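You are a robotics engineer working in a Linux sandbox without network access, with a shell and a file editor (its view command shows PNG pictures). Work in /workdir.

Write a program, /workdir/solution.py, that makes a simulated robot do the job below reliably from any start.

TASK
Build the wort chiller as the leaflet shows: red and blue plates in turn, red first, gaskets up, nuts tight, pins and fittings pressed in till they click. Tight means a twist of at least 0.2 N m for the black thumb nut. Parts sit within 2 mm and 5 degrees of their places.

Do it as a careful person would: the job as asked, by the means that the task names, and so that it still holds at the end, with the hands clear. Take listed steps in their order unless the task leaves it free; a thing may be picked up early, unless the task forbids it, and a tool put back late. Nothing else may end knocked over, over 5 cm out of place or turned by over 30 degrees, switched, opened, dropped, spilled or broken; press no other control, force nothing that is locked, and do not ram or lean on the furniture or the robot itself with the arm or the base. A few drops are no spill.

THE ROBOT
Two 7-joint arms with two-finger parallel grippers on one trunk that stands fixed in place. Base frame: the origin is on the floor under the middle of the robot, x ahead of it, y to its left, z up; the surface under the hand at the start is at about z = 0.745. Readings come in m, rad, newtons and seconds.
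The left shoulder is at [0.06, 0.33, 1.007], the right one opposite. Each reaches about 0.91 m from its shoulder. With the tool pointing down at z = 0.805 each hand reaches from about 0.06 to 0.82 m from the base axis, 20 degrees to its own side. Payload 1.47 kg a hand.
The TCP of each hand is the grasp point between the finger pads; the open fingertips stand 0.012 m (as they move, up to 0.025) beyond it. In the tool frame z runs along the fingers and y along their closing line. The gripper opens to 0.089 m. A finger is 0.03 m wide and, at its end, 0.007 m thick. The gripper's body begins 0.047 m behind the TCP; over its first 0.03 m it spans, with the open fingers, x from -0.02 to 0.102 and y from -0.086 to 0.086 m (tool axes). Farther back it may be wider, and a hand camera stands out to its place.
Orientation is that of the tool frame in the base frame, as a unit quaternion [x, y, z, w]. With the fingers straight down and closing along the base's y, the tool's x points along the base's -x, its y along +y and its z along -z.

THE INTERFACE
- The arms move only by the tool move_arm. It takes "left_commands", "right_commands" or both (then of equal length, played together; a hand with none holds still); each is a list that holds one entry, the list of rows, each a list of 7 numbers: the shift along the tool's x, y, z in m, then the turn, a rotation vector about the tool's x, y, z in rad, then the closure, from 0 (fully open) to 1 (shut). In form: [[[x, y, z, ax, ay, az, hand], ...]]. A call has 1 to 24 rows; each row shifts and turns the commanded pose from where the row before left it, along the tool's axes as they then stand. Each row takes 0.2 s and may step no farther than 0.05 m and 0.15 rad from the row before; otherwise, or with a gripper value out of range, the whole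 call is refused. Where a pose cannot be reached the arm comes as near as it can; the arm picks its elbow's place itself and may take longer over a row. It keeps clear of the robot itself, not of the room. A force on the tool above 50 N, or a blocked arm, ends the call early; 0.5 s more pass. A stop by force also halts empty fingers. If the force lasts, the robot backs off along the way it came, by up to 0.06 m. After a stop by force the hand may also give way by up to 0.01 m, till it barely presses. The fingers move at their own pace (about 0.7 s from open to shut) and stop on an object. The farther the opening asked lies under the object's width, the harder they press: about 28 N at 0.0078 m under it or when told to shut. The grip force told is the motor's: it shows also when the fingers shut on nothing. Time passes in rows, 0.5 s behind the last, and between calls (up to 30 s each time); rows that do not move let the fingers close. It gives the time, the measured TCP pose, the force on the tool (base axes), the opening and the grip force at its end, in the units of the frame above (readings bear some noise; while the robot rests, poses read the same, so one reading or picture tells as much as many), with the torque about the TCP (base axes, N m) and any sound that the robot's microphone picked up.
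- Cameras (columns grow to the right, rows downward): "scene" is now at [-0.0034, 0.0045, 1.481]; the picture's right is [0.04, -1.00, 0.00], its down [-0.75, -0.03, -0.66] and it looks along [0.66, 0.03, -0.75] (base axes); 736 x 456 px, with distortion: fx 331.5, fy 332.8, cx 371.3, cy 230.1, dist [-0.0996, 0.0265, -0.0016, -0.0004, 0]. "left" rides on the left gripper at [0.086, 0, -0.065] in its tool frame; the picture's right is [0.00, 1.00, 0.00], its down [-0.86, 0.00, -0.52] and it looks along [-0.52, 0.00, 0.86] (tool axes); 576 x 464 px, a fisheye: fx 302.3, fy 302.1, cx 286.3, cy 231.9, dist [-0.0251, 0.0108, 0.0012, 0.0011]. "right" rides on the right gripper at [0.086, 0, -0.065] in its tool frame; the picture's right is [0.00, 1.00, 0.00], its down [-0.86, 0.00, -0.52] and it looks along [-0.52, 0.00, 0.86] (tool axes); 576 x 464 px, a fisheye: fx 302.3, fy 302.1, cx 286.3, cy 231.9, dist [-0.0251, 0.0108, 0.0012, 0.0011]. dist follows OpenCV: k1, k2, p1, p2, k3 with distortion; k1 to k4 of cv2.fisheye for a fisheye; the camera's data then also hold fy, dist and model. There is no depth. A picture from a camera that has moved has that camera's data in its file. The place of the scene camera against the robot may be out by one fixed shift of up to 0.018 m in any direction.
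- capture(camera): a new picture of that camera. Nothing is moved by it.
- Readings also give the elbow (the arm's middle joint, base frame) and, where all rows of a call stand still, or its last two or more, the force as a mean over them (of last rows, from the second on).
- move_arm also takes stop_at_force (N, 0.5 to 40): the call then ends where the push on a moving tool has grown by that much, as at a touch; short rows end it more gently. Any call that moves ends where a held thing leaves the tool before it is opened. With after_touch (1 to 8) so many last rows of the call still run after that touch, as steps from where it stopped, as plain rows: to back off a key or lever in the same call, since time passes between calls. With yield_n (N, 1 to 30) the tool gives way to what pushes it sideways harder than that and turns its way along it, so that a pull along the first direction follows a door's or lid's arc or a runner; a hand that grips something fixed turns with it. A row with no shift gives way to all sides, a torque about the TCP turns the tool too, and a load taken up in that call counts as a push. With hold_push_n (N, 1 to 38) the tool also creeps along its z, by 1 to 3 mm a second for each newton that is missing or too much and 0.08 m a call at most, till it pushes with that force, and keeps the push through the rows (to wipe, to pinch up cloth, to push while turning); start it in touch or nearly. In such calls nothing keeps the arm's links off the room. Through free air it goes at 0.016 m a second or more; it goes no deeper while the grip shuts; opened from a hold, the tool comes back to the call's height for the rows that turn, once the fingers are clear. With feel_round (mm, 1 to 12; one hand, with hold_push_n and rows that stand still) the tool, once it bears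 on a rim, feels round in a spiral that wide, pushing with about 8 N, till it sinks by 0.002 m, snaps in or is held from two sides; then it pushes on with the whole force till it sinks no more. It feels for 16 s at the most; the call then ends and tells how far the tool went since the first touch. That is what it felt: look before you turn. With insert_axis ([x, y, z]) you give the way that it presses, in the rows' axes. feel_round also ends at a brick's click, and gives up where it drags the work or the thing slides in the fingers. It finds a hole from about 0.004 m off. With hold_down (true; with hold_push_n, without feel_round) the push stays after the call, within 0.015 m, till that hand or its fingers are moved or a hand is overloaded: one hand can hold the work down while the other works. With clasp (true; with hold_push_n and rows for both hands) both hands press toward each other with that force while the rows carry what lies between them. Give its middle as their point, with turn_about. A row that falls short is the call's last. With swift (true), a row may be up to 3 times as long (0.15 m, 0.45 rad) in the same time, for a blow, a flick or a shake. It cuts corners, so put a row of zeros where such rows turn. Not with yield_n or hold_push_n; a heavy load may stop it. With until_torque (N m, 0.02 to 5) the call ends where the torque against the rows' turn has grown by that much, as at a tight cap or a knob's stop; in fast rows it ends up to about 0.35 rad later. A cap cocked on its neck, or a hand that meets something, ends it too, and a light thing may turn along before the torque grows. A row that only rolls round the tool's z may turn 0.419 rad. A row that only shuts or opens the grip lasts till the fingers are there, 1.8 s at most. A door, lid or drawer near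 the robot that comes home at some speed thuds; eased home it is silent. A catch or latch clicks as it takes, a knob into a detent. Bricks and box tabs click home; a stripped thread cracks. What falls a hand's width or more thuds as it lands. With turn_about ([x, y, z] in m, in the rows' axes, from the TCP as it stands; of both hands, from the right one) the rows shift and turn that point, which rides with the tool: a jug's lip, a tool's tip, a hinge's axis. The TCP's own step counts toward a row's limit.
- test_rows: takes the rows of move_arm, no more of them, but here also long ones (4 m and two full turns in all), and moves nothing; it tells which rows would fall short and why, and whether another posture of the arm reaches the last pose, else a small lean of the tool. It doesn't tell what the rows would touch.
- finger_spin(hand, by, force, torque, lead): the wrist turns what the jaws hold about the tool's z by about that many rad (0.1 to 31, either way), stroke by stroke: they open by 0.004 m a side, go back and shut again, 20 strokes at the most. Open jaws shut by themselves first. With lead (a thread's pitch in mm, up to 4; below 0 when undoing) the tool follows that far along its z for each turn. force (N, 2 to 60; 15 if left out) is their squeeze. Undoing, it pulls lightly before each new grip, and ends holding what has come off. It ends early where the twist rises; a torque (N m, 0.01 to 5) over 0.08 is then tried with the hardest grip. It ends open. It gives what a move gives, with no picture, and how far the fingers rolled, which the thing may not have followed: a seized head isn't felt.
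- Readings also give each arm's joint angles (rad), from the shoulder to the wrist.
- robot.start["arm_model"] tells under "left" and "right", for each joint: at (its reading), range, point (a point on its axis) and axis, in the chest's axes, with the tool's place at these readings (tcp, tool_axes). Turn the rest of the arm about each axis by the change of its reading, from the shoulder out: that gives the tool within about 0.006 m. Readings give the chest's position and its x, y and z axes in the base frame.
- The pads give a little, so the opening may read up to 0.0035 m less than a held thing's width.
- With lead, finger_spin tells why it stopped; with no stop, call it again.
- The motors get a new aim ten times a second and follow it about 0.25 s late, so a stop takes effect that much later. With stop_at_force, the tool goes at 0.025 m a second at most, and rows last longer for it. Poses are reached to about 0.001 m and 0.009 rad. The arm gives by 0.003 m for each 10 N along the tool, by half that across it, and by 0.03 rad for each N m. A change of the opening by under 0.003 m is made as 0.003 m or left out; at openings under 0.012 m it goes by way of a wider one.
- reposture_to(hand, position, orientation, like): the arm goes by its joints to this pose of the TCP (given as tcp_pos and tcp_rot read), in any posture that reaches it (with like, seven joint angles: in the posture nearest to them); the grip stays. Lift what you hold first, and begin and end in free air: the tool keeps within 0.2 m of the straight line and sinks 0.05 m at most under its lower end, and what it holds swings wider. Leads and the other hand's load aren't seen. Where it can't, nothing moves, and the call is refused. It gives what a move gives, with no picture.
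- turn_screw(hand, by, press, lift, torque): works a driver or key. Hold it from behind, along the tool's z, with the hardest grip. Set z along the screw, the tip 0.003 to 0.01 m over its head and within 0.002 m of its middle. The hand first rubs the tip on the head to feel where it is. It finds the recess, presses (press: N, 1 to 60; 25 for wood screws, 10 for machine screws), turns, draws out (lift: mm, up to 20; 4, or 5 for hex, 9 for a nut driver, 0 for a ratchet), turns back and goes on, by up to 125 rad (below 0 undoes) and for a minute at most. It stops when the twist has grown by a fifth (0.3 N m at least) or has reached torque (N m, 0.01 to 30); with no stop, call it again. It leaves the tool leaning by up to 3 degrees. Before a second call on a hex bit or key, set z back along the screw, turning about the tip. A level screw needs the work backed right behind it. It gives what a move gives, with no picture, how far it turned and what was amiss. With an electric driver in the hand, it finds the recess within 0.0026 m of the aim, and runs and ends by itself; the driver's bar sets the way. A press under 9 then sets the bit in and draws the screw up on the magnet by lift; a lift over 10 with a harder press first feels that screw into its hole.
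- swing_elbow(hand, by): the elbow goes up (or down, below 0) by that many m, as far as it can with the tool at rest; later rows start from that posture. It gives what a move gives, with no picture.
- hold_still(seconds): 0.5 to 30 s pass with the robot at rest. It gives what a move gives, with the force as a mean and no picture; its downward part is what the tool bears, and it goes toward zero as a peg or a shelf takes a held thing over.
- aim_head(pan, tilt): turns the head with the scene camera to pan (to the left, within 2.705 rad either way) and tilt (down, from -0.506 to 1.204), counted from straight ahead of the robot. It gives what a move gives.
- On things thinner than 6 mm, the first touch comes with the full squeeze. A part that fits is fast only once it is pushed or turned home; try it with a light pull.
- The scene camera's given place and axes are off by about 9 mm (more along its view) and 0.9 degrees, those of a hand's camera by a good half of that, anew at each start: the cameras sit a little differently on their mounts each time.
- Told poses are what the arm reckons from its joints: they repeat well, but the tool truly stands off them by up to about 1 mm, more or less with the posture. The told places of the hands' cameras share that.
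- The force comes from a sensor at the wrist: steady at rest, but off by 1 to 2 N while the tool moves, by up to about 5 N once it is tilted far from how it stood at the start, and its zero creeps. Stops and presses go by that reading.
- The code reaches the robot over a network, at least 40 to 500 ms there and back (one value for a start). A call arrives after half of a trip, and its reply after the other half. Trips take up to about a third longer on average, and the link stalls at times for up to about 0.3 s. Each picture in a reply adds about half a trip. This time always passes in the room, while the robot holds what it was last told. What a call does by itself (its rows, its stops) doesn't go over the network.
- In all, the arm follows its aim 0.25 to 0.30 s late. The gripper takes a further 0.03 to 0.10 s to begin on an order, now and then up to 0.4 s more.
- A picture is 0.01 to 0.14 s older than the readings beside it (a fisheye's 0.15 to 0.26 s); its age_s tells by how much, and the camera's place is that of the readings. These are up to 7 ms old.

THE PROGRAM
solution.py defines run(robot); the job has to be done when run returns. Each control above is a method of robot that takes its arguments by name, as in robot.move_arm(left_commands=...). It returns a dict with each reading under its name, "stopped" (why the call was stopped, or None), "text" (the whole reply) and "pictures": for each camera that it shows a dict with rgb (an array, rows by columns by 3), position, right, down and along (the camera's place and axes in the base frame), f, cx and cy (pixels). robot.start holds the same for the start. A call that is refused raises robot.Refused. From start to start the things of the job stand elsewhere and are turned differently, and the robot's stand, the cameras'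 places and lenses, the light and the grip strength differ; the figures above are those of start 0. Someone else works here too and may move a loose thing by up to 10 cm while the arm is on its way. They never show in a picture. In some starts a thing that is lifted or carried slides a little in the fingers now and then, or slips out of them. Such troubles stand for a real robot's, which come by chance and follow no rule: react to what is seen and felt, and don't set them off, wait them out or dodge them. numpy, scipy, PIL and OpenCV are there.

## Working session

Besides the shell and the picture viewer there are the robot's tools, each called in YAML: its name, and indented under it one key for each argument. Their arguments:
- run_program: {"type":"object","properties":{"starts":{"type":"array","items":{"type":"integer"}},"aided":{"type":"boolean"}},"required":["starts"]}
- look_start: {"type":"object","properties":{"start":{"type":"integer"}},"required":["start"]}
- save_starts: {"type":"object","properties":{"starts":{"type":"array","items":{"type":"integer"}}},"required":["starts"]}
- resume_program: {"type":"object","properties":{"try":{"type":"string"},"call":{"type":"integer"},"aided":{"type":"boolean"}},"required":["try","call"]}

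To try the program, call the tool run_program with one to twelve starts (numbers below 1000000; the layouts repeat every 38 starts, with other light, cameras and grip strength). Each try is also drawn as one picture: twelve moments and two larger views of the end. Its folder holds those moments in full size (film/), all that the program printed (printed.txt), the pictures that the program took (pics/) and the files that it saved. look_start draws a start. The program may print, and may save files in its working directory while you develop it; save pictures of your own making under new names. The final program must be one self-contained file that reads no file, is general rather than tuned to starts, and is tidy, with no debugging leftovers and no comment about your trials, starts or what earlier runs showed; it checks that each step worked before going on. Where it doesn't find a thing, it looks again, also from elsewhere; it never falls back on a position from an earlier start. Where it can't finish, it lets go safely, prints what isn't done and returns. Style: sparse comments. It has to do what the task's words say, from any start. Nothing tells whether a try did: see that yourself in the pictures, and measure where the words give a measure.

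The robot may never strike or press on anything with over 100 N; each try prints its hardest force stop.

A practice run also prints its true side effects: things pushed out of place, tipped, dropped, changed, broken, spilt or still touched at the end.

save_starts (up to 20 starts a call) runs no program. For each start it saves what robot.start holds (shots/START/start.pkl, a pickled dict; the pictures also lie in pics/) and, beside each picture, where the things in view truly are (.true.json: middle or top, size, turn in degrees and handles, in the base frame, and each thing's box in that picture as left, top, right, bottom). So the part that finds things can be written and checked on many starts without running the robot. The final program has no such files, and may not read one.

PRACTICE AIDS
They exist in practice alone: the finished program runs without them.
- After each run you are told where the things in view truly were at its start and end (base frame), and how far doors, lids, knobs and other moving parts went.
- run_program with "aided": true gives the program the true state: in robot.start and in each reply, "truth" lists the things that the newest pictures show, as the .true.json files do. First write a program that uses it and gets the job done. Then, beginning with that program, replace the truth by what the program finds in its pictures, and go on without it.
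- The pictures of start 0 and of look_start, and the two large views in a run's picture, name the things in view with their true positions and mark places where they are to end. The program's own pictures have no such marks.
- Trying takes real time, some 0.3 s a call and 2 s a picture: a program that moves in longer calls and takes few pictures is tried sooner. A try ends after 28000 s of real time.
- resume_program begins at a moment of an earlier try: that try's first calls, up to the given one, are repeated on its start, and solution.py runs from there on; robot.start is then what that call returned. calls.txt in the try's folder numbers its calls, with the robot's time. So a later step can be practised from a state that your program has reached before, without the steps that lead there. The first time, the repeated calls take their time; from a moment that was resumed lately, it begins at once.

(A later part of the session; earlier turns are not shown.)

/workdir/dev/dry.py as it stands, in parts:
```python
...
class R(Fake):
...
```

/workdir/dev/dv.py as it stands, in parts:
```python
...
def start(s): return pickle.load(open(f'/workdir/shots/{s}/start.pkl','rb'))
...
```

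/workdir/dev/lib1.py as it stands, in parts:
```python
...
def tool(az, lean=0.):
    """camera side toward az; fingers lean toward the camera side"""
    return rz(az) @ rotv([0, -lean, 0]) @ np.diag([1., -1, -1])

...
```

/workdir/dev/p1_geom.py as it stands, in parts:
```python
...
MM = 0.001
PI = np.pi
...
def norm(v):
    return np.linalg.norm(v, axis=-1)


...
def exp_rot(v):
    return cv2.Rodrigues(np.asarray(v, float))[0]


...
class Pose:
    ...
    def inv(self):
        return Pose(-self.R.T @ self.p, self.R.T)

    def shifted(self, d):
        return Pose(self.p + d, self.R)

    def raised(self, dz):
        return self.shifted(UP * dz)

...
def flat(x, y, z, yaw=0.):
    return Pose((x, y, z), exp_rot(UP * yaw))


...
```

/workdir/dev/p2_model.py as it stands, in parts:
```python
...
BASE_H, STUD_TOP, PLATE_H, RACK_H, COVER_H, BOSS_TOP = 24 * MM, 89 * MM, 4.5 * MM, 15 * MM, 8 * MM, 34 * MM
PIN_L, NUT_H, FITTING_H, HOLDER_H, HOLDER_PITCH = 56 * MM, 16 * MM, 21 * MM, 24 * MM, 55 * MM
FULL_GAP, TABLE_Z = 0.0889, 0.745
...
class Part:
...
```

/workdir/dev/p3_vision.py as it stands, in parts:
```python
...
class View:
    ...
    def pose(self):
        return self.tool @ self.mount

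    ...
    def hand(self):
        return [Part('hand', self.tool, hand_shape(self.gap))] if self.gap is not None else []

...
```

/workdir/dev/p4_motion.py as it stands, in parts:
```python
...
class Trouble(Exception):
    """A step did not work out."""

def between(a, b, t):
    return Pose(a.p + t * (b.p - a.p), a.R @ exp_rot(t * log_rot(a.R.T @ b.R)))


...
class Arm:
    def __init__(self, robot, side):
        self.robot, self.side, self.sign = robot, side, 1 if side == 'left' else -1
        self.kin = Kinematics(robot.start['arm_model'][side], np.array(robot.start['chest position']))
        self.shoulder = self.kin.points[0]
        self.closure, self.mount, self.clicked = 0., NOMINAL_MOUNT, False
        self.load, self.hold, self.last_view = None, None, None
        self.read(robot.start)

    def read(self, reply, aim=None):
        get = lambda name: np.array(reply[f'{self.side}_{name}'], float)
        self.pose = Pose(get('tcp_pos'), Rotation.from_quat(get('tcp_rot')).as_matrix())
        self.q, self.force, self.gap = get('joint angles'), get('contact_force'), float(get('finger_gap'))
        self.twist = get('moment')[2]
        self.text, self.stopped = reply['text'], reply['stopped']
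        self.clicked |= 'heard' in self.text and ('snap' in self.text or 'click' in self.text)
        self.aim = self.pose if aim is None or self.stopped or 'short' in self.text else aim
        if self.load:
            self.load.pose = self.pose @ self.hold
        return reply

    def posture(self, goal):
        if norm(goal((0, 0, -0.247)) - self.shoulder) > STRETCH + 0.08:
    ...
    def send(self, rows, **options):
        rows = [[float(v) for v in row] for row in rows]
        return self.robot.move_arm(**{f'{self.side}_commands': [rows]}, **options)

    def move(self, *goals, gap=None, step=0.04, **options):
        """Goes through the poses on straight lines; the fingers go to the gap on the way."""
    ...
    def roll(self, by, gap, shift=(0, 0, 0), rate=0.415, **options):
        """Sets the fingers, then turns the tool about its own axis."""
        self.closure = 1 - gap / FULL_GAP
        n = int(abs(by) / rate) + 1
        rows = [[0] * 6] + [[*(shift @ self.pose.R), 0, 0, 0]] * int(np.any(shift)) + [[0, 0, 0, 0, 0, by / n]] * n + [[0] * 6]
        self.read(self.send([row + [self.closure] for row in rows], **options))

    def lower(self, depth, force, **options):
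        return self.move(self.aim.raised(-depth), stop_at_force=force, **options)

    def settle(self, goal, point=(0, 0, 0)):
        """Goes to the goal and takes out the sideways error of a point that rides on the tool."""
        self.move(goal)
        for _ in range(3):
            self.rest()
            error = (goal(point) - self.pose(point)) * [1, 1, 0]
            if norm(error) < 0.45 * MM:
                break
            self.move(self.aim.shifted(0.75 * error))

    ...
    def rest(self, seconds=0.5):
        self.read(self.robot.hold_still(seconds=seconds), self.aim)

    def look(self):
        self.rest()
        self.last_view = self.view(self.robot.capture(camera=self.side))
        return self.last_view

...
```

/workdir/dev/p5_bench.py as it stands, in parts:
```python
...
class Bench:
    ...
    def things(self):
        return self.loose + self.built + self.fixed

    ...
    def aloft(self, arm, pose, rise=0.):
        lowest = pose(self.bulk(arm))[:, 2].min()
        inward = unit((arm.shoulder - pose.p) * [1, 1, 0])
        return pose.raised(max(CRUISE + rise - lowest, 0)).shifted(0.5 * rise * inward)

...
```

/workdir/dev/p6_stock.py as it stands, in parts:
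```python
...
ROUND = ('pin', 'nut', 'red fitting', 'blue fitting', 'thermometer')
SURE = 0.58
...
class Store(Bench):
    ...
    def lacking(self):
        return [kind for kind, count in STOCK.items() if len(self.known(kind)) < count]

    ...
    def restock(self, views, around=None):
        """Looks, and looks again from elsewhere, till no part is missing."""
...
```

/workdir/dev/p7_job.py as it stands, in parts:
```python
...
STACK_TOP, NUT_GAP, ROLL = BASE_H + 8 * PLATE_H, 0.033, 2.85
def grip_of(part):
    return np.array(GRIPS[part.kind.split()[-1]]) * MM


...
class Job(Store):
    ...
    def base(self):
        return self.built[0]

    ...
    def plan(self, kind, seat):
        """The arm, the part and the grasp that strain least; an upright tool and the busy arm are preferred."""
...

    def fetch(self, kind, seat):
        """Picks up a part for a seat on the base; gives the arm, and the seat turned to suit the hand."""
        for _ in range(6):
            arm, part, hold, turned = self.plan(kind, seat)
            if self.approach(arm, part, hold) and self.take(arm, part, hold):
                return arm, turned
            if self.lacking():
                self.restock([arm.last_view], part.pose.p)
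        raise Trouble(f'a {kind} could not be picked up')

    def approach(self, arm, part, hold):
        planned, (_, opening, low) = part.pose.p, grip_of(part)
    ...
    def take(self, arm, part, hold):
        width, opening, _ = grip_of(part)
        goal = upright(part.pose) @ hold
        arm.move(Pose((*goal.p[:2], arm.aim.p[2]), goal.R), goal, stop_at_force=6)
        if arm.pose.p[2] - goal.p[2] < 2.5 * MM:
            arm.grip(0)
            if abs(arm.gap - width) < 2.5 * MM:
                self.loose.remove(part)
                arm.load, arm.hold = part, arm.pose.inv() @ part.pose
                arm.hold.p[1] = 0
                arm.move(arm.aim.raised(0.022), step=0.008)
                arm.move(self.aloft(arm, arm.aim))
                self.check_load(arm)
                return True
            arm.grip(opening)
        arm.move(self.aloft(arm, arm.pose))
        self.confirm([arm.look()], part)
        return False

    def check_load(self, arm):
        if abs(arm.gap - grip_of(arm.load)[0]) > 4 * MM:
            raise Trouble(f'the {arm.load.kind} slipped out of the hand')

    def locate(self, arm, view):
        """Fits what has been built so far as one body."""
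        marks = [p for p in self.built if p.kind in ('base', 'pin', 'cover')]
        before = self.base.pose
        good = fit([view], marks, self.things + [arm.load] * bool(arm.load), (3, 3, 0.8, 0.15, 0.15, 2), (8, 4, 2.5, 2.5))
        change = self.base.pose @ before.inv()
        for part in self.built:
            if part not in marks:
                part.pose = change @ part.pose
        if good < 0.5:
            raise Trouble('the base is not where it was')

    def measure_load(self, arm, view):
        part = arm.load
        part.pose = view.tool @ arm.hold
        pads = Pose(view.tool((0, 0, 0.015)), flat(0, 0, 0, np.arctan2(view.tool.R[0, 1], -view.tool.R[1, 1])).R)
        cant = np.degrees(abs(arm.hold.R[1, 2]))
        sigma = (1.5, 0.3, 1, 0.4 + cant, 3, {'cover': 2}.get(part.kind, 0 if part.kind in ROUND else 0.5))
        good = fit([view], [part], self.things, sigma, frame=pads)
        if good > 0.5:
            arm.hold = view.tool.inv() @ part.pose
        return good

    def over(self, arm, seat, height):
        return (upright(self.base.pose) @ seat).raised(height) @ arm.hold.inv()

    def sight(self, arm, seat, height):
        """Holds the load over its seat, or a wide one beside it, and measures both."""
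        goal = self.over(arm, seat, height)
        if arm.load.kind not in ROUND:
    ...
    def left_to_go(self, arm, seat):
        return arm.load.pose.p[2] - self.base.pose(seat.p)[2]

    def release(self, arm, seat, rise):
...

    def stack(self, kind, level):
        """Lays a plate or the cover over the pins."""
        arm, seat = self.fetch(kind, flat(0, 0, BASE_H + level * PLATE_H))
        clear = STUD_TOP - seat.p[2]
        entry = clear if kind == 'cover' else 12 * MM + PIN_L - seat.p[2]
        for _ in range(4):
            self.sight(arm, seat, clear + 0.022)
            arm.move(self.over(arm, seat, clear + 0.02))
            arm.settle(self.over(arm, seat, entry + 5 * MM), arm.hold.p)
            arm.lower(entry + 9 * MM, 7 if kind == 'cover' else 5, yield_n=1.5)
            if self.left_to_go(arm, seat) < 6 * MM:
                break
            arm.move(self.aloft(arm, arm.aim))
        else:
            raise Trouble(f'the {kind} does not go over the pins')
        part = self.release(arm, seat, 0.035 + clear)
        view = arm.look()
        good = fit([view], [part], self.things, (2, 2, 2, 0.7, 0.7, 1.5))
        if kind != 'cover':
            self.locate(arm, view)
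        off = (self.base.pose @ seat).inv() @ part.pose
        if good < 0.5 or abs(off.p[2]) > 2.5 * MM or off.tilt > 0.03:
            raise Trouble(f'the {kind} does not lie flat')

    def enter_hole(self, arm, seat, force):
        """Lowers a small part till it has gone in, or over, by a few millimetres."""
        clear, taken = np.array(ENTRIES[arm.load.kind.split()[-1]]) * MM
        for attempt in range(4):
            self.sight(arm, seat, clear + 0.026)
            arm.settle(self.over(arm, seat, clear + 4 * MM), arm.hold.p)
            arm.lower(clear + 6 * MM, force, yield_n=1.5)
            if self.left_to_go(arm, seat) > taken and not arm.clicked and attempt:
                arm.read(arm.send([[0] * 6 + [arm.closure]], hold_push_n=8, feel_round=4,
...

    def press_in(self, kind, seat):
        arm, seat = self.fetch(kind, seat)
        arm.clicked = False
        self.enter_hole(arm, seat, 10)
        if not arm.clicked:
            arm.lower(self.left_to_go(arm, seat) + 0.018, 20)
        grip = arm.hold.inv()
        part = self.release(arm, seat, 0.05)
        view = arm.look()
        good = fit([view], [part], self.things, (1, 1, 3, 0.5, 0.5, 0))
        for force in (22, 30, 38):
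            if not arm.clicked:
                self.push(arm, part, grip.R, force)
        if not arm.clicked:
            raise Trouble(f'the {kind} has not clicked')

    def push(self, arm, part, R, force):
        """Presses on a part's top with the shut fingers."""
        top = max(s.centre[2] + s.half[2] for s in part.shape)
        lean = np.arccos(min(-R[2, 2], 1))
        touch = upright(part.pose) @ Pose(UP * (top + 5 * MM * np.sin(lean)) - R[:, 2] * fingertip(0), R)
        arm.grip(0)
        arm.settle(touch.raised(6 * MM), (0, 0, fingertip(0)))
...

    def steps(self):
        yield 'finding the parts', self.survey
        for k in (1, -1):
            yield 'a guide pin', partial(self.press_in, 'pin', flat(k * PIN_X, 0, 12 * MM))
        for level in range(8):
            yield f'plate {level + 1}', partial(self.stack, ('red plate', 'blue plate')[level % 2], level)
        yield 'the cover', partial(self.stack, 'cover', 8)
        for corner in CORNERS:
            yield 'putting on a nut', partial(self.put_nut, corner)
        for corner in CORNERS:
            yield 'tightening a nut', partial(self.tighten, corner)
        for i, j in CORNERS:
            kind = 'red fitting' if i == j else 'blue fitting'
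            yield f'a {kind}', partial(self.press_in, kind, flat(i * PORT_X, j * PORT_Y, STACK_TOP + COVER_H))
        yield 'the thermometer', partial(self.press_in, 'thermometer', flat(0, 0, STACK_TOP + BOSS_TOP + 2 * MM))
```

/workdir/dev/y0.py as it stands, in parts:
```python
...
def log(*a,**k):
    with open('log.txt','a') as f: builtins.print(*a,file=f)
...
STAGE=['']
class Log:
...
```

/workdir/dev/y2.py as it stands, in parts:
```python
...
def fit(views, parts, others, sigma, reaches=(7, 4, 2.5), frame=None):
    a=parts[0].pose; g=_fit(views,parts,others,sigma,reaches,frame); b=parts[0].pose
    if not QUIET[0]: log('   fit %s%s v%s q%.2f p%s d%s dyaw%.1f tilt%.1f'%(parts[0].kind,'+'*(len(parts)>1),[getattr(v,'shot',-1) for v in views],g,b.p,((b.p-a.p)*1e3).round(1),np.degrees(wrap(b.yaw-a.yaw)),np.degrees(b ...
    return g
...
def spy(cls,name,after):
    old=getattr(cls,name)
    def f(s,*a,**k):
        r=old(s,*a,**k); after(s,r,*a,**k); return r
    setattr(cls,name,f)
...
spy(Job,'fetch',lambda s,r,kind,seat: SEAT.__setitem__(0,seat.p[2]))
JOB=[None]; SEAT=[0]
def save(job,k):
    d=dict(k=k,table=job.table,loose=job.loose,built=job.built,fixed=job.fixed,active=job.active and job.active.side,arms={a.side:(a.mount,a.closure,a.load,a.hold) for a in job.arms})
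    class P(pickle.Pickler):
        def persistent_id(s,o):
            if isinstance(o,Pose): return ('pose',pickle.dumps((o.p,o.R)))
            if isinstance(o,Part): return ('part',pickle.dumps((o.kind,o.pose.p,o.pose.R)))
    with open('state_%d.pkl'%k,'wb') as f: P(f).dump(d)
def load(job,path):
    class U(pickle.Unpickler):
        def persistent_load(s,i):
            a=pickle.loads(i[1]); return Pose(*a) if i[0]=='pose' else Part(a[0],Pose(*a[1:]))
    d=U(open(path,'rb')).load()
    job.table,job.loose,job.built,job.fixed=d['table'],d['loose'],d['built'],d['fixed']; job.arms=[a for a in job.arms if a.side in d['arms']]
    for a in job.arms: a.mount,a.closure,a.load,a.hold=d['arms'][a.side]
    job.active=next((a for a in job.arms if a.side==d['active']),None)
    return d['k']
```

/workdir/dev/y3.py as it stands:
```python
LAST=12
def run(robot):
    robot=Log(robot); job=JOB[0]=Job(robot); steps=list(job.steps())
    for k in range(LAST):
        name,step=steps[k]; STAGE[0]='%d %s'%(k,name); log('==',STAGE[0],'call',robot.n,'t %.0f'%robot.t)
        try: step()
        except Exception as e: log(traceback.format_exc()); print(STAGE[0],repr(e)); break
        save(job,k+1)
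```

View /workdir/pics/m.png

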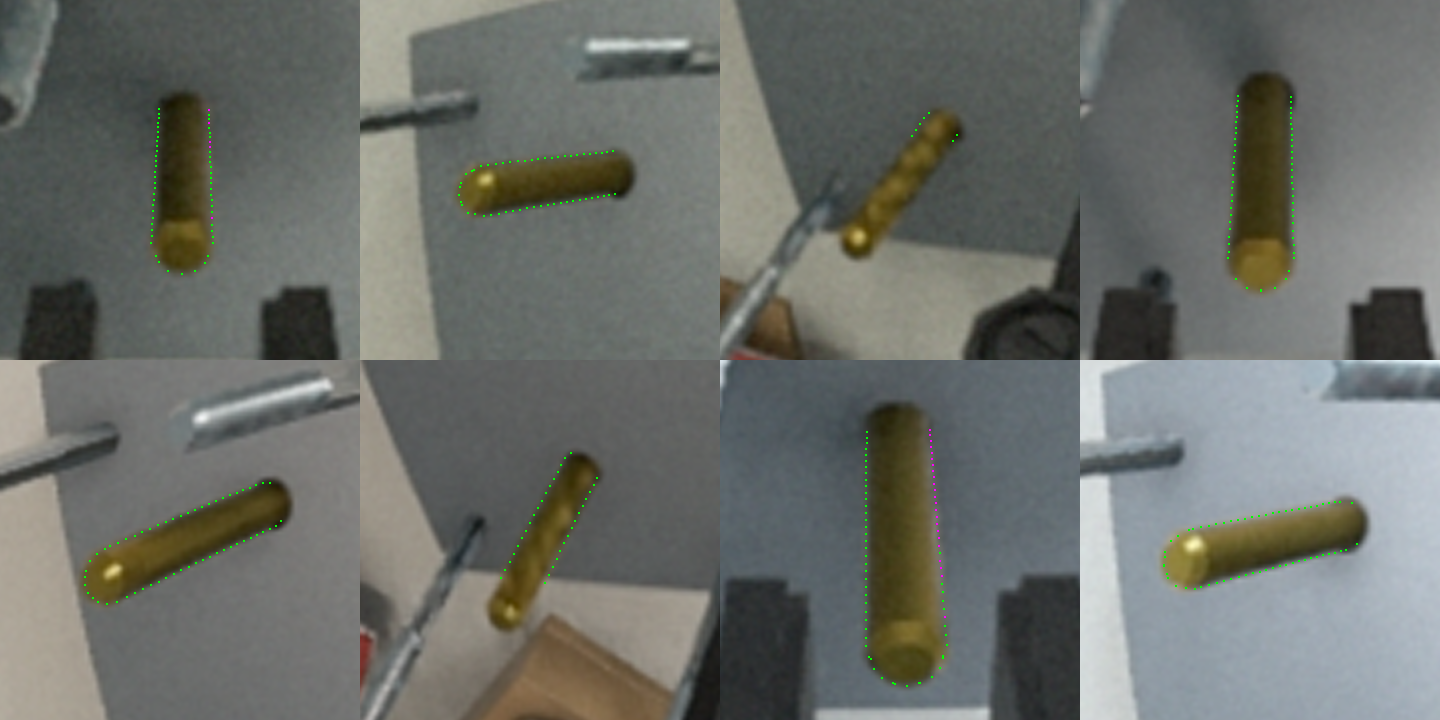

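```bash
cd /workdir/dev; cat > ed.py <<'EOF'
def sub(f,a,b):
    s=open(f).read(); assert s.count(a)==1,(f,a,s.count(a)); open(f,'w').write(s.replace(a,b))
def redo(f,name,text):
    """replace method/function `name` in file f"""
    import re
    s=open(f).read(); m=re.search(r'^( *)def %s\('%name,s,re.M); ind=len(m.group(1))
    n=re.search(r'\n+(?= {0,%d}\S)'%ind,s[m.end():]); end=m.end()+n.start() if n else len(s.rstrip('\n'))
    open(f,'w').write(s[:m.start()]+text.strip('\n')+s[end:])
EOF
python - <<'EOF'
from ed import *
f='p7_job.py'
sub('p4_motion.py','''    def settle(self''','''    def wiggle(self):
        """Circles while bearing down a little, so that a rim resting on a tip slips over it."""
        middle = self.aim.raised(-3 * MM)
        circle = [middle.shifted(2 * MM * np.array([np.cos(a), np.sin(a), 0])) for a in np.arange(14) * PI / 6]
        self.move(*circle, middle.raised(-2 * MM), stop_at_force=8)

    def settle(self''')
redo(f,'locate','''
    def locate(self, arm, view):
        """Fits what has been built so far as one body, then the lean of each bare pin."""
        marks = [p for p in self.built if p.kind in ('base', 'cover')]
        others, before = self.things + [arm.load] * bool(arm.load), self.base.pose
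        self.move_built(flat(*before.p[:2], TABLE_Z, before.yaw))
        before = self.base.pose
        good = fit([view], marks, others, (3, 3, 0.4, 0.1, 0.1, 2), (8, 4, 2.5, 2.5))
        self.move_built(self.base.pose, before, marks)
        if good < 0.5:
            raise Trouble('the base is not where it was')
        for pin in [p for p in self.built if p.kind == 'pin' and len(marks) == 1]:
            before = pin.pose
            if fit([view], [pin], others, (0.2, 0.2, 0.2, 2, 2, 0), frame=before.raised(6 * MM)) < SURE:
                pin.pose = before

    def move_built(self, pose, before=None, but=()):
        change = pose @ (before or self.base.pose).inv()
        for part in self.built:
            if part not in but:
                part.pose = change @ part.pose
''')
redo(f,'measure_load','''
    def measure_load(self, arm, view):
        """Finds how the load sits between the pads, also when it has slid."""
        part = arm.load
        pads = flat(*view.tool((0, 0, 0.015)), np.arctan2(view.tool.R[0, 1], -view.tool.R[1, 1]))
        cant = np.degrees(abs(arm.hold.R[1, 2]))
        sigma = (1.5, 0.3, 1, 0.4 + cant, 3, {'cover': 2}.get(part.kind, 0 if part.kind in ROUND else 0.5))
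        best = (0.5, view.tool @ arm.hold)
        for x, z, pitch in sorted(product((0, 1, -1), (0, -1, -2), (0, 1, -1)), key=np.linalg.norm):
            slide = Pose((4 * MM * x, 0, 4 * MM * z), exp_rot([0, 0.1 * pitch, 0]))
            part.pose = pads @ slide @ pads.inv() @ view.tool @ arm.hold
            good = fit([view], [part], self.things, sigma, frame=pads) - 0.05 * norm([x, z, pitch])
            best = max(best, (good, part.pose), key=lambda b: b[0])
            if best[0] > 0.75:
                break
        part.pose, arm.hold = best[1], view.tool.inv() @ best[1]
''')
redo(f,'check_load','''
    def check_load(self, arm):
        if abs(arm.gap - grip_of(arm.load)[0]) > 4 * MM or 'left the tool' in arm.text:
            raise Slipped(f'the {arm.load.kind} slipped out of the hand')
''')
sub('p4_motion.py','''def between(''','''class Slipped(Trouble):
    """A part has left the hand."""


def between(''')
sub('p4_motion.py','''            self.load.pose = self.pose @ self.hold
''','''            self.load.pose = self.pose @ self.hold
            if self.closure == 1 and (self.gap < self.width - 3 * MM or 'left the tool' in self.text):
                raise Slipped(f'the {self.load.kind} slipped out of the hand')
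''')
sub('p4_motion.py','self.load, self.hold, self.last_view = None, None, None','self.load, self.hold, self.width, self.seat, self.last_view = None, None, 0, None, None')
s=open(f).read()
import re
s=re.sub(r'    def check_load.*?\n\n','',s,flags=re.S,count=1); s=re.sub(r' +self.check_load\(arm\)\n','',s)
open(f,'w').write(s)
sub(f,'arm.load, arm.hold = part, arm.pose.inv() @ part.pose','arm.load, arm.hold, arm.width = part, arm.pose.inv() @ part.pose, width')
redo(f,'fetch','''
    def fetch(self, kind, seat):
        """Picks up a part for a seat on the base; gives the arm, and the seat turned to suit the hand."""
        for _ in range(6):
            if self.active and self.active.load:
                return self.active, self.active.seat
            arm, part, hold, arm.seat = self.plan(kind, seat)
            if not (self.approach(arm, part, hold) and self.take(arm, part, hold)) and self.lacking():
                self.restock([arm.last_view], part.pose.p)
        raise Trouble(f'a {kind} could not be picked up')
''')
redo(f,'stack','''
    def stack(self, kind, level):
        """Lays a plate or the cover over the pins."""
        arm, seat = self.fetch(kind, flat(0, 0, BASE_H + level * PLATE_H))
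        clear = STUD_TOP - seat.p[2]
        entry = clear if kind == 'cover' else 12 * MM + PIN_L - seat.p[2]
        for _ in range(3):
            self.sight(arm, seat, clear + 0.022)
            a, b = self.base.pose.inv()([p.pose((0, 0, PIN_L)) for p in self.built if p.kind == 'pin'])
            tips = seat if kind == 'cover' else flat(*(a + b)[:2] / 2, 0, (a - b)[1] / (a - b)[0]) @ seat
            arm.move(self.over(arm, tips, clear + 0.02))
            arm.settle(self.over(arm, tips, entry + 5 * MM), arm.hold.p)
            error = arm.aim.p - self.over(arm, tips, entry + 5 * MM).p
            down = self.over(arm, seat, -4 * MM).shifted(error)
            arm.move(arm.aim.raised(-0.01), down, stop_at_force=4.5, yield_n=1.5)
            if self.left_to_go(arm, seat) > 8.5 * MM:
                arm.wiggle()
                arm.move(down, stop_at_force=6, yield_n=1.5)
            if self.left_to_go(arm, seat) < 8.5 * MM:
                break
            arm.move(self.aloft(arm, arm.aim))
        else:
            raise Trouble(f'the {kind} does not go over the pins')
        part = self.release(arm, seat, 0.035 + clear)
        view = arm.look()
        good = fit([view], [part], self.things, (2, 2, 2, 0.7, 0.7, 1.5))
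        if kind != 'cover':
            self.locate(arm, view)
        off = (self.base.pose @ seat).inv() @ part.pose
        if good < 0.5 or abs(off.p[2]) > 2.5 * MM or off.tilt > 0.03:
            raise Trouble(f'the {kind} does not lie flat')
''')
redo(f,'press_in','''
    def press_in(self, kind, seat):
        arm, seat = self.fetch(kind, seat)
        arm.clicked = False
        self.enter_hole(arm, seat, 10)
        for _ in range(4):
            if not arm.clicked:
                arm.lower(5 * MM, 15)
        arm.move(arm.aim.raised(max(arm.force[2], 0) / 1400))
        if kind == 'pin':
            arm.settle(self.over(arm, seat, self.left_to_go(arm, seat)), arm.hold((0, 0, 0.04)))
        grip = arm.hold.inv()
        part = self.release(arm, seat, 0.05)
        view = arm.look()
        good = fit([view], [Part(kind, part.pose)], self.things[:-1], (1, 1, 3, 0.5, 0.5, 0))
        self.locate(arm, view)
        for force in (22, 30, 38):
            if not arm.clicked:
                self.push(arm, part, grip.R, force)
        if not arm.clicked:
            raise Trouble(f'the {kind} has not clicked')
''')
sub(f,"[Part(kind, part.pose)], self.things[:-1]","[Part(kind, part.pose)], [p for p in self.things if p is not part]")
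sub(f,'''    def steps(self):''','''    def recover(self, trouble):
        arm = self.active
        if isinstance(trouble, Slipped):
            place, arm.load = arm.load.pose.p, None
            arm.move(self.aloft(arm, arm.pose))
            arm.grip(FULL_GAP)
            self.restock([arm.look()], place)
        elif arm.load:
            arm.move(self.aloft(arm, arm.pose))
        else:
            raise trouble

    def attempt(self, step):
        for _ in range(4):
            try:
                return step()
            except Trouble as trouble:
                self.recover(trouble)
        step()

    def steps(self):''')
s=open('y2.py').read()
s=s.replace("JOB=[None]","""spy(Arm,'wiggle',lambda s,r: log('   wiggle: left %.1f F%s'%((s.load.pose.p[2]-JOB[0].base.pose.p[2]-SEAT[0])*1e3,s.force)))
_rel=Job.release
def rel(s,arm,seat,rise):
    log('   release: off %s F%s'%(((arm.load.pose.p-s.base.pose(seat.p))*1e3).round(1),arm.force)); return _rel(s,arm,seat,rise)
Job.release=rel
_rec=Job.recover
def rec(s,t): log('   TROUBLE',repr(t),'at',s.active.pose.p); print(STAGE[0],repr(t)); return _rec(s,t)
Job.recover=rec
JOB=[None]""").replace("(a.mount,a.closure,a.load,a.hold)","(a.mount,a.closure,a.load,a.hold,a.width,a.seat)").replace("a.mount,a.closure,a.load,a.hold=","a.mount,a.closure,a.load,a.hold,a.width,a.seat=")
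open('y2.py','w').write(s)
open('y3.py','w').write('''LAST=25
def run(robot):
    robot=Log(robot); job=JOB[0]=Job(robot); steps=list(job.steps())
    for k in range(LAST):
        name,step=steps[k]; STAGE[0]='%d %s'%(k,name); log('==',STAGE[0],'call',robot.n,'t %.0f'%robot.t)
        try: job.attempt(step)
        except Exception as e: log(traceback.format_exc()); print(STAGE[0],repr(e)); break
        save(job,k+1)
''')
open('y4.py','w').write('''_screw=Job.screw
COUNT=[0]
def screw(s,arm,place):
    _screw(s,arm,place); COUNT[0]+=1
    arm.grip(NUT_GAP); arm.roll(min(0,arm.sign*arm.q[6]-1.5),NUT_GAP); arm.grip(0); arm.rest(); t0=arm.twist; q0=arm.q[6]
    top=(0.4,0.4,0.4,0.8,0.45)[COUNT[0]-1]; out=[]
    for k in range(24):
        arm.read(arm.send([[0,0,0,0,0,0.12,1],[0]*6+[1]])); out.append('%.2f:%.2f'%(abs(arm.q[6]-q0),arm.twist-t0))
        if abs(arm.twist-t0)>top or arm.sign*arm.q[6]<-2.8: break
    arm.rest(); log('   CURVE t0 %.2f'%t0,' '.join(out),'rest %.2f'%(arm.twist-t0),'F',arm.force)
Job.screw=screw
_steps=Job.steps
def steps(s):
    L=list(_steps(s)); return L[:20]+[L[16]]+L[20:]
Job.steps=steps; LAST=26
''')
EOF
sed -i "s/else 25/else G['LAST']/" dry.py; ./build.sh y0.py y2.py y3.py y4.py; python dry.py 0; tail -3 /tmp/dry/log.txt | cut -c1-200
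```

```text
1447 /workdir/solution.py
moves 521 short [] 10s
   release: off [ 0. -0.  0.] F[0. 0. 0.]
   fit thermometer v[89] q1.00 p[0.676 0.007 0.841] d[0. 0. 0.] dyaw0.0 tilt0.0
   fit base+ v[89] q1.00 p[0.676 0.007 0.745] d[0. 0. 0.] dyaw0.0 tilt0.0
```

run_program:
  starts: [76,79,112,85]
  aided: true

```text
start 76: the program ran to its end; ended at 453 s after 262 calls; force stops 0; side effects: none; picture: runs/017_start76/film.png
truly, at the start (base frame, m): chiller base middle [0.676, 0.007, 0.789], turned -75.0 degrees; red chiller plate middle [0.774, 0.213, 0.762], turned 5.0 degrees; blue chiller plate middle [0.597, -0.16, 0.762], turned 1.0 degrees; red chiller plate middle [0.76, 0.383, 0.762], turned 5.0 degrees; blue chiller plate middle [0.767, 0.298, 0.762], turned 5.0 degrees; red chiller plate middle [0.6, -0.33, 0.762], turned 1.0 degrees; blue chiller plate middle [0.602, -0.415, 0.762], turned 1.0 degrees; red chiller plate middle [0.598, -0.245, 0.762], turned 1.0 degrees; blue chiller plate middle [0.754, 0.467, 0.762], turned 5.0 degrees; chiller cover plate middle [0.783, -0.25, 0.762], turned -96.0 degrees; brass guide pin middle [0.625, 0.329, 0.779], turned -88.0 degrees; brass guide pin middle [0.627, 0.274, 0.779], turned -88.0 degrees; black thumb nut middle [0.562, 0.339, 0.753], turned -92.0 degrees; black thumb nut middle [0.563, 0.263, 0.753], turned -113.0 degrees; black thumb nut middle [0.538, 0.097, 0.753], turned -91.0 degrees; black thumb nut middle [0.582, 0.149, 0.753], turned -84.0 degrees
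truly, at the end (base frame, m): chiller base middle [0.676, 0.007, 0.789], turned -75.0 degrees; red chiller plate middle [0.774, 0.213, 0.762], turned 5.0 degrees; blue chiller plate middle [0.597, -0.16, 0.762], turned 1.0 degrees; red chiller plate middle [0.676, 0.007, 0.771], turned -75.0 degrees; blue chiller plate middle [0.698, 0.008, 0.776], turned -93.0 degrees; red chiller plate middle [0.6, -0.33, 0.762], turned 1.0 degrees; blue chiller plate middle [0.602, -0.415, 0.762], turned 1.0 degrees; red chiller plate middle [0.598, -0.245, 0.762], turned 1.0 degrees; blue chiller plate middle [0.754, 0.467, 0.762], turned 5.0 degrees; chiller cover plate middle [0.783, -0.25, 0.762], turned -96.0 degrees; brass guide pin middle [0.66, 0.069, 0.785], turned -90.0 degrees; brass guide pin middle [0.694, -0.057, 0.79], turned -90.0 degrees; black thumb nut middle [0.562, 0.339, 0.753], turned -92.0 degrees; black thumb nut middle [0.563, 0.263, 0.753], turned -113.0 degrees; black thumb nut middle [0.538, 0.097, 0.753], turned -91.0 degrees; black thumb nut middle [0.582, 0.149, 0.753], turned -84.0 degrees
4 plate 2 Trouble('the blue plate does not go over the pins')
4 plate 2 Slipped('the blue plate slipped out of the hand')
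4 plate 2 Trouble('not found: blue plate')

start 79: the program ran to its end; ended at 431 s after 313 calls; force stops 2, the hardest at 50 N; side effects: pc plate5 is still touched; picture: runs/017_start79/film.png
truly, at the start (base frame, m): chiller base middle [0.665, 0.005, 0.789], turned -122.0 degrees; red chiller plate middle [0.76, 0.202, 0.762], turned -7.0 degrees; blue chiller plate middle [0.627, -0.186, 0.762], turned 0.0 degrees; red chiller plate middle [0.78, 0.371, 0.762], turned -7.0 degrees; blue chiller plate middle [0.77, 0.286, 0.762], turned -7.0 degrees; red chiller plate middle [0.628, -0.356, 0.762], turned 0.0 degrees; blue chiller plate middle [0.628, -0.441, 0.762], turned 0.0 degrees; red chiller plate middle [0.628, -0.271, 0.762], turned 0.0 degrees; blue chiller plate middle [0.791, 0.455, 0.762], turned -7.0 degrees; chiller cover plate middle [0.781, -0.253, 0.762], turned -91.0 degrees; brass guide pin middle [0.635, 0.295, 0.779], turned -98.0 degrees; brass guide pin middle [0.628, 0.241, 0.779], turned -98.0 degrees; black thumb nut middle [0.56, 0.348, 0.753], turned -87.0 degrees; black thumb nut middle [0.547, 0.262, 0.753], turned -73.0 degrees; black thumb nut middle [0.567, 0.219, 0.753], turned -90.0 degrees; black thumb nut middle [0.54, 0.157, 0.753], turned -89.0 degrees
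truly, at the end (base frame, m): chiller base middle [0.665, 0.005, 0.789], turned -122.0 degrees; red chiller plate middle [0.665, 0.005, 0.771], turned 59.0 degrees; blue chiller plate middle [0.627, -0.186, 0.762], turned 0.0 degrees; red chiller plate middle [0.666, 0.005, 0.78], turned 59.0 degrees; blue chiller plate middle [0.666, 0.005, 0.776], turned 59.0 degrees; red chiller plate middle [0.666, 0.005, 0.789], turned 59.0 degrees; blue chiller plate middle [0.516, 0.032, 0.857], turned 58.0 degrees; red chiller plate middle [0.628, -0.271, 0.762], turned 0.0 degrees; blue chiller plate middle [0.666, 0.005, 0.785], turned 59.0 degrees; chiller cover plate middle [0.781, -0.253, 0.762], turned -91.0 degrees; brass guide pin middle [0.632, -0.05, 0.785], turned -91.0 degrees; brass guide pin middle [0.699, 0.061, 0.785], turned -91.0 degrees; black thumb nut middle [0.56, 0.348, 0.753], turned -87.0 degrees; black thumb nut middle [0.547, 0.262, 0.753], turned -73.0 degrees; black thumb nut middle [0.567, 0.219, 0.753], turned -90.0 degrees; black thumb nut middle [0.54, 0.157, 0.753], turned -89.0 degrees
8 plate 6 Trouble('the base is not where it was')
8 plate 6 Trouble('the base is not where it was')
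8 plate 6 Trouble('the base is not where it was')
8 plate 6 Trouble('the base is not where it was')
8 plate 6 Trouble('the base is not where it was')

start 112: the program ran to its end; ended at 399 s after 269 calls; force stops 0; side effects: none; picture: runs/017_start112/film.png
truly, at the start (base frame, m): chiller base middle [0.666, 0.013, 0.789], turned -63.0 degrees; red chiller plate middle [0.756, 0.188, 0.762], turned -5.0 degrees; blue chiller plate middle [0.613, -0.18, 0.762], turned -6.0 degrees; red chiller plate middle [0.771, 0.358, 0.762], turned -5.0 degrees; blue chiller plate middle [0.763, 0.273, 0.762], turned -5.0 degrees; red chiller plate middle [0.595, -0.35, 0.762], turned -6.0 degrees; blue chiller plate middle [0.587, -0.434, 0.762], turned -6.0 degrees; red chiller plate middle [0.604, -0.265, 0.762], turned -6.0 degrees; blue chiller plate middle [0.778, 0.442, 0.762], turned -5.0 degrees; chiller cover plate middle [0.792, -0.285, 0.762], turned -102.0 degrees; brass guide pin middle [0.635, 0.331, 0.779], turned -95.0 degrees; brass guide pin middle [0.631, 0.276, 0.779], turned -95.0 degrees; black thumb nut middle [0.562, 0.341, 0.753], turned -99.0 degrees; black thumb nut middle [0.573, 0.299, 0.753], turned -94.0 degrees; black thumb nut middle [0.553, 0.206, 0.753], turned -107.0 degrees; black thumb nut middle [0.537, 0.103, 0.753], turned -79.0 degrees
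truly, at the end (base frame, m): chiller base middle [0.666, 0.013, 0.789], turned -63.0 degrees; red chiller plate middle [0.666, 0.013, 0.771], turned -63.0 degrees; blue chiller plate middle [0.613, -0.18, 0.762], turned -6.0 degrees; red chiller plate middle [0.667, 0.014, 0.78], turned -63.0 degrees; blue chiller plate middle [0.667, 0.013, 0.776], turned -63.0 degrees; red chiller plate middle [0.667, 0.014, 0.789], turned -64.0 degrees; blue chiller plate middle [0.666, 0.015, 0.794], turned -64.0 degrees; red chiller plate middle [0.604, -0.265, 0.762], turned -6.0 degrees; blue chiller plate middle [0.667, 0.014, 0.785], turned -63.0 degrees; chiller cover plate middle [0.792, -0.285, 0.762], turned -102.0 degrees; brass guide pin middle [0.695, -0.044, 0.785], turned -96.0 degrees; brass guide pin middle [0.637, 0.072, 0.785], turned -100.0 degrees; black thumb nut middle [0.562, 0.341, 0.753], turned -99.0 degrees; black thumb nut middle [0.573, 0.299, 0.753], turned -94.0 degrees; black thumb nut middle [0.553, 0.206, 0.753], turned -107.0 degrees; black thumb nut middle [0.537, 0.103, 0.753], turned -79.0 degrees
8 plate 6 Trouble('the blue plate does not lie flat')
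8 plate 6 Trouble('the blue plate does not lie flat')

start 85: the program ran to its end; ended at 428 s after 269 calls; force stops 0; side effects: none; picture: runs/017_start85/film.png
truly, at the start (base frame, m): chiller base middle [0.661, 0.012, 0.789], turned -86.0 degrees; red chiller plate middle [0.766, 0.17, 0.762], turned 1.0 degrees; blue chiller plate middle [0.623, -0.195, 0.762], turned -4.0 degrees; red chiller plate middle [0.764, 0.34, 0.762], turned 1.0 degrees; blue chiller plate middle [0.765, 0.255, 0.762], turned 1.0 degrees; red chiller plate middle [0.61, -0.364, 0.762], turned -4.0 degrees; blue chiller plate middle [0.604, -0.449, 0.762], turned -4.0 degrees; red chiller plate middle [0.617, -0.279, 0.762], turned -4.0 degrees; blue chiller plate middle [0.763, 0.425, 0.762], turned 1.0 degrees; chiller cover plate middle [0.79, -0.261, 0.762], turned -97.0 degrees; brass guide pin middle [0.621, 0.331, 0.779], turned -83.0 degrees; brass guide pin middle [0.628, 0.276, 0.779], turned -83.0 degrees; black thumb nut middle [0.56, 0.341, 0.753], turned -95.0 degrees; black thumb nut middle [0.546, 0.26, 0.753], turned -89.0 degrees; black thumb nut middle [0.64, 0.163, 0.753], turned -90.0 degrees; black thumb nut middle [0.55, 0.079, 0.753], turned -120.0 degrees
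truly, at the end (base frame, m): chiller base middle [0.661, 0.012, 0.789], turned -86.0 degrees; red chiller plate middle [0.706, 0.037, 0.773], turned -39.0 degrees; blue chiller plate middle [0.623, -0.195, 0.762], turned -4.0 degrees; red chiller plate middle [0.661, 0.012, 0.771], turned -86.0 degrees; blue chiller plate middle [0.765, 0.255, 0.762], turned 1.0 degrees; red chiller plate middle [0.61, -0.364, 0.762], turned -4.0 degrees; blue chiller plate middle [0.604, -0.449, 0.762], turned -4.0 degrees; red chiller plate middle [0.617, -0.279, 0.762], turned -4.0 degrees; blue chiller plate middle [0.662, 0.012, 0.776], turned -86.0 degrees; chiller cover plate middle [0.79, -0.261, 0.762], turned -97.0 degrees; brass guide pin middle [0.657, 0.076, 0.785], turned -87.0 degrees; brass guide pin middle [0.667, -0.053, 0.785], turned -86.0 degrees; black thumb nut middle [0.56, 0.341, 0.753], turned -95.0 degrees; black thumb nut middle [0.546, 0.26, 0.753], turned -89.0 degrees; black thumb nut middle [0.64, 0.163, 0.753], turned -90.0 degrees; black thumb nut middle [0.55, 0.079, 0.753], turned -120.0 degrees
5 plate 3 Slipped('the red plate slipped out of the hand')
5 plate 3 Trouble('not found: red plate')
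```

```bash
cd /workdir/runs; ls | tail -5; sed -n '/== 1 /,$p' 017_start76/log.txt | cut -c1-170 | head -95
```

```text
016_start97
017_start112
017_start76
017_start79
017_start85
== 1 a guide pin call 37 t 69
   plan left pin [0.625  0.329  0.7515] lean 0 cant 0
   fit pin v[12] q0.78 p[0.6248 0.3289 0.7514] d[-0.  -0.  -0.1] dyaw-0.0 tilt0.1
   fit pin v[13] q0.72 p[0.6244 0.329  0.7513] d[-0.4  0.1 -0.1] dyaw-0.0 tilt0.1
   take True gap 7.7 F[-0.2 -0.2 -0.7]
   fit pin v[14] q1.00 p[0.6596 0.0697 0.7949] d[0.4 0.2 0.3] dyaw0.0 tilt1.4
   fit base v[14] q0.83 p[0.6758 0.0068 0.7451] d[-0.  -0.2  0.1] dyaw0.1 tilt0.0
   #60 move_arm >> stopped in row 1 (left hand): FORCE
   lower 10: left 4.9 F[ 0.3 -0.2  0.3] gap 7.7
   lower 15: left 4.9 F[-3.8  1.7  7.5] gap 7.7
   lower 15: left 4.1 F[-5.   2.4 13. ] gap 7.7
   #63 move_arm >> heard: snap
   lower 15: left 0.1 F[-6.   3.  14.1] gap 7.7
   release: off [0.2 0.  0.2] F[ 4.7  0.4 -1.1]
   fit pin v[15] q0.91 p[0.6587 0.0697 0.7572] d[-0.4  0.2  0.1] dyaw0.0 tilt0.1
   fit base v[15] q0.80 p[0.6758 0.0068 0.7449] d[-0.   0.1 -0.1] dyaw0.0 tilt0.0
   fit pin v[15] q0.80 p[0.6591 0.0696 0.7569] d[ 0.1 -0.   0. ] dyaw-0.0 tilt0.8
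== 2 a guide pin call 74 t 132
   plan left pin [0.6271 0.2738 0.7513] lean 15 cant 0
   fit pin v[16] q1.00 p[0.6268 0.2743 0.7513] d[-0.  0. -0.] dyaw0.0 tilt0.1
   fit pin v[17] q0.82 p[0.6269 0.2743 0.7512] d[ 0. -0. -0.] dyaw-0.0 tilt0.1
   take True gap 7.7 F[ 0.  -0.1  0. ]
   fit pin v[18] q0.00 p[ 0.6933 -0.0568  0.7949] d[ 0.3 -0.9 -0.1] dyaw0.0 tilt0.4
   fit pin v[18] q0.54 p[ 0.6919 -0.0528  0.795 ] d[ 0.  -1.1 -0. ] dyaw-0.0 tilt4.4
   fit pin v[18] q0.00 p[ 0.6933 -0.057   0.7948] d[-0.7  3.1 -0.7] dyaw-0.0 tilt1.0
   fit pin v[18] q0.00 p[ 0.6928 -0.0557  0.7914] d[-0.2  0.2  0.4] dyaw0.0 tilt1.0
   fit pin v[18] q0.00 p[ 0.6932 -0.0565  0.7945] d[-0.8  3.3 -0.5] dyaw-0.0 tilt4.5
   fit pin v[18] q0.00 p[ 0.692  -0.0534  0.7949] d[ 0.1 -1.3 -0.1] dyaw0.0 tilt1.1
   fit pin v[18] q0.79 p[ 0.6922 -0.0551  0.7908] d[ 0.4 -3.4 -0.1] dyaw-0.0 tilt2.4
   fit pin v[18] q0.42 p[ 0.695  -0.0638  0.7924] d[ 0.9 -3.7  0.9] dyaw0.0 tilt10.4
   fit pin v[18] q0.00 p[ 0.6931 -0.0565  0.7949] d[ 0.2 -0.9 -0.1] dyaw-0.0 tilt5.1
   fit pin v[18] q0.60 p[ 0.6953 -0.0653  0.7967] d[ 0.1 -1.4  1.2] dyaw0.0 tilt9.2
   fit pin v[18] q0.43 p[ 0.6948 -0.0636  0.7917] d[ 0.8 -3.9  0.7] dyaw0.0 tilt4.3
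   fit pin v[18] q0.00 p[ 0.6915 -0.0503  0.7946] d[ 0.7 -2.5 -0.3] dyaw0.0 tilt3.4
   fit pin v[18] q0.00 p[ 0.6934 -0.0574  0.7955] d[ 0.4 -1.1 -0. ] dyaw-0.0 tilt6.6
   fit pin v[18] q0.87 p[ 0.6923 -0.0553  0.7905] d[ 0.4 -3.3 -0.5] dyaw0.0 tilt1.6
   fit base v[18] q0.93 p[0.6755 0.0066 0.7451] d[-0.3 -0.3  0.1] dyaw-0.1 tilt0.1
   fit pin v[18] q0.00 p[0.6589 0.0693 0.7572] d[-0. -0.  0.] dyaw-0.0 tilt0.5
   lower 10: left 0.2 F[-1.5  0.8  3.5] gap 7.7
   #94 move_arm >> heard: snap
   lower 15: left -2.1 F[-3.1  1.8  6.5] gap 7.7
   release: off [-0.1 -0.1 -2.1] F[-0.2 -0.1  0.4]
   fit pin v[19] q0.90 p[ 0.6926 -0.0567  0.7545] d[ 0.5 -0.4 -2.6] dyaw0.0 tilt0.2
   fit base v[19] q0.90 p[0.6758 0.0067 0.7452] d[0.3 0.1 0.2] dyaw-0.1 tilt0.0
   fit pin v[19] q0.81 p[0.6593 0.0695 0.7573] d[-0. -0.  0.] dyaw-0.0 tilt0.6
   fit pin v[19] q0.91 p[ 0.6922 -0.056   0.7572] d[-0.1  0.2 -0. ] dyaw0.0 tilt2.2
== 3 plate 1 call 101 t 175
   plan left red plate [0.7599 0.3832 0.761 ] lean 8 cant 0
   fit red plate v[20] q0.98 p[0.7604 0.3828 0.7612] d[0.  0.  0.1] dyaw0.0 tilt0.2
   fit red plate v[21] q0.97 p[0.7601 0.3822 0.7614] d[-0.3 -0.6  0.1] dyaw-0.0 tilt0.1
   take True gap 51.8 F[ 0.   0.2 -0.8]
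   fit red plate v[22] q0.95 p[ 0.5599 -0.0226  0.8562] d[-0.1 -0.2 -0.3] dyaw0.1 tilt0.2
   fit base v[22] q0.93 p[0.6768 0.0074 0.7446] d[ 1.   0.7 -0.4] dyaw0.1 tilt0.0
   fit pin v[22] q0.00 p[0.6603 0.0702 0.7566] d[ 0. -0. -0.] dyaw0.0 tilt1.3
   fit pin v[22] q1.00 p[ 0.6933 -0.0552  0.7566] d[-0.1  0.1  0. ] dyaw0.0 tilt3.1
   #124 move_arm >> stopped in row 2 (left hand): FORCE
   wiggle: left 39.3 F[ 0.4  0.1 -1.1]
   #126 move_arm >> stopped in row 2 (left hand): FORCE
   release: off [-0.3  0.1  2.9] F[-1.  -0.3  1. ]
   fit red plate v[23] q0.98 p[0.6769 0.0076 0.7699] d[0.  0.3 1.3] dyaw-0.0 tilt0.1
   fit base v[23] q0.87 p[0.6762 0.0074 0.7451] d[-0.7 -0.   0.1] dyaw0.2 tilt0.0
   fit pin v[23] q0.83 p[0.6592 0.0701 0.7571] d[-0.2 -0.  -0. ] dyaw-0.0 tilt1.8
   fit pin v[23] q0.00 p[ 0.6928 -0.0554  0.757 ] d[-0.  -0.2  0. ] dyaw0.0 tilt2.2
== 4 plate 2 call 130 t 224
   plan left blue plate [0.7664 0.2984 0.7609] lean 8 cant 0
   fit blue plate v[24] q0.99 p[0.7669 0.2982 0.7614] d[0.  0.  0.2] dyaw0.0 tilt0.2
   fit blue plate v[25] q0.99 p[0.767  0.2977 0.7617] d[ 0.1 -0.5  0.2] dyaw-0.0 tilt0.3
   take True gap 51.8 F[ 0.1  0.3 -1.4]
   fit blue plate v[26] q0.97 p[ 0.5603 -0.0237  0.8563] d[-0.1  0.  -0.4] dyaw-0.1 tilt0.3
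   fit base v[26] q0.91 p[0.677  0.0073 0.7446] d[ 0.8 -0.1 -0.4] dyaw-0.1 tilt0.0
   fit pin v[26] q0.00 p[0.6601 0.07   0.7566] d[-0. -0.  0.] dyaw-0.0 tilt1.8
   fit pin v[26] q1.00 p[ 0.6934 -0.0556  0.7566] d[-0.1 -0.2  0. ] dyaw0.1 tilt3.1
   #148 move_arm >> stopped in row 2 (left hand): FORCE
   wiggle: left 38.7 F[-0.4  0.3  4.1]
   #150 move_arm >> stopped in row 1 (left hand): FORCE
   fit blue plate v[27] q0.91 p[ 0.5608 -0.024   0.8563] d[-0.1 -0.3  0.4] dyaw0.0 tilt8.2
   fit base v[27] q0.91 p[0.6767 0.0076 0.7446] d[-0.3  0.3 -0.4] dyaw-0.0 tilt0.0
   fit pin v[27] q0.00 p[0.6599 0.0704 0.7566] d[ 0. -0.  0.] dyaw-0.0 tilt1.8
   fit pin v[27] q0.97 p[ 0.6933 -0.0552  0.7566] d[ 0.2  0.  -0. ] dyaw-0.0 tilt1.1
   #164 move_arm >> stopped in row 2 (left hand): FORCE
   wiggle: left 40.0 F[-0.1  0.   3.7]
   #166 move_arm >> stopped in row 1 (left hand): FORCE
   fit blue plate v[28] q0.41 p[ 0.5803 -0.0172  0.8591] d[0.2 1.3 3.4] dyaw-1.0 tilt3.4
   fit blue plate v[28] q0.34 p[ 0.5795 -0.0163  0.8562] d[-0.4  1.5  0.4] dyaw-1.5 tilt0.9
   fit blue plate v[28] q0.83 p[ 0.5802 -0.0189  0.8565] d[-0.   0.3  0.7] dyaw-0.2 tilt8.9
   fit base v[28] q0.85 p[0.6768 0.0076 0.7448] d[ 0.1 -0.  -0.2] dyaw-0.0 tilt0.0
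   fit pin v[28] q1.00 p[0.66   0.0704 0.7568] d[-0.1  0.  -0. ] dyaw-0.0 tilt2.7
   fit pin v[28] q1.00 p[ 0.6934 -0.0552  0.7568] d[ 0.1  0.1 -0. ] dyaw-0.0 tilt1.0
   #174 move_arm >> stopped in row 2 (left hand): FORCE
   wiggle: left 40.0 F[ 0.3 -0.1  5.4]
   #176 move_arm >> stopped in row 1 (left hand): FORCE
   #177 move_arm >> heard: pop
   TROUBLE Trouble('the blue plate does not go over the pins') at [0.6759 0.0045 0.8824]
   fit blue plate v[29] q0.58 p[ 0.5804 -0.0179  0.8528] d[-0.3 -0.2 -2.8] dyaw1.3 tilt5.7
   fit blue plate v[29] q0.78 p[ 0.5807 -0.0173  0.8561] d[ 0.1 -0.2  0.3] dyaw0.0 tilt11.8
```

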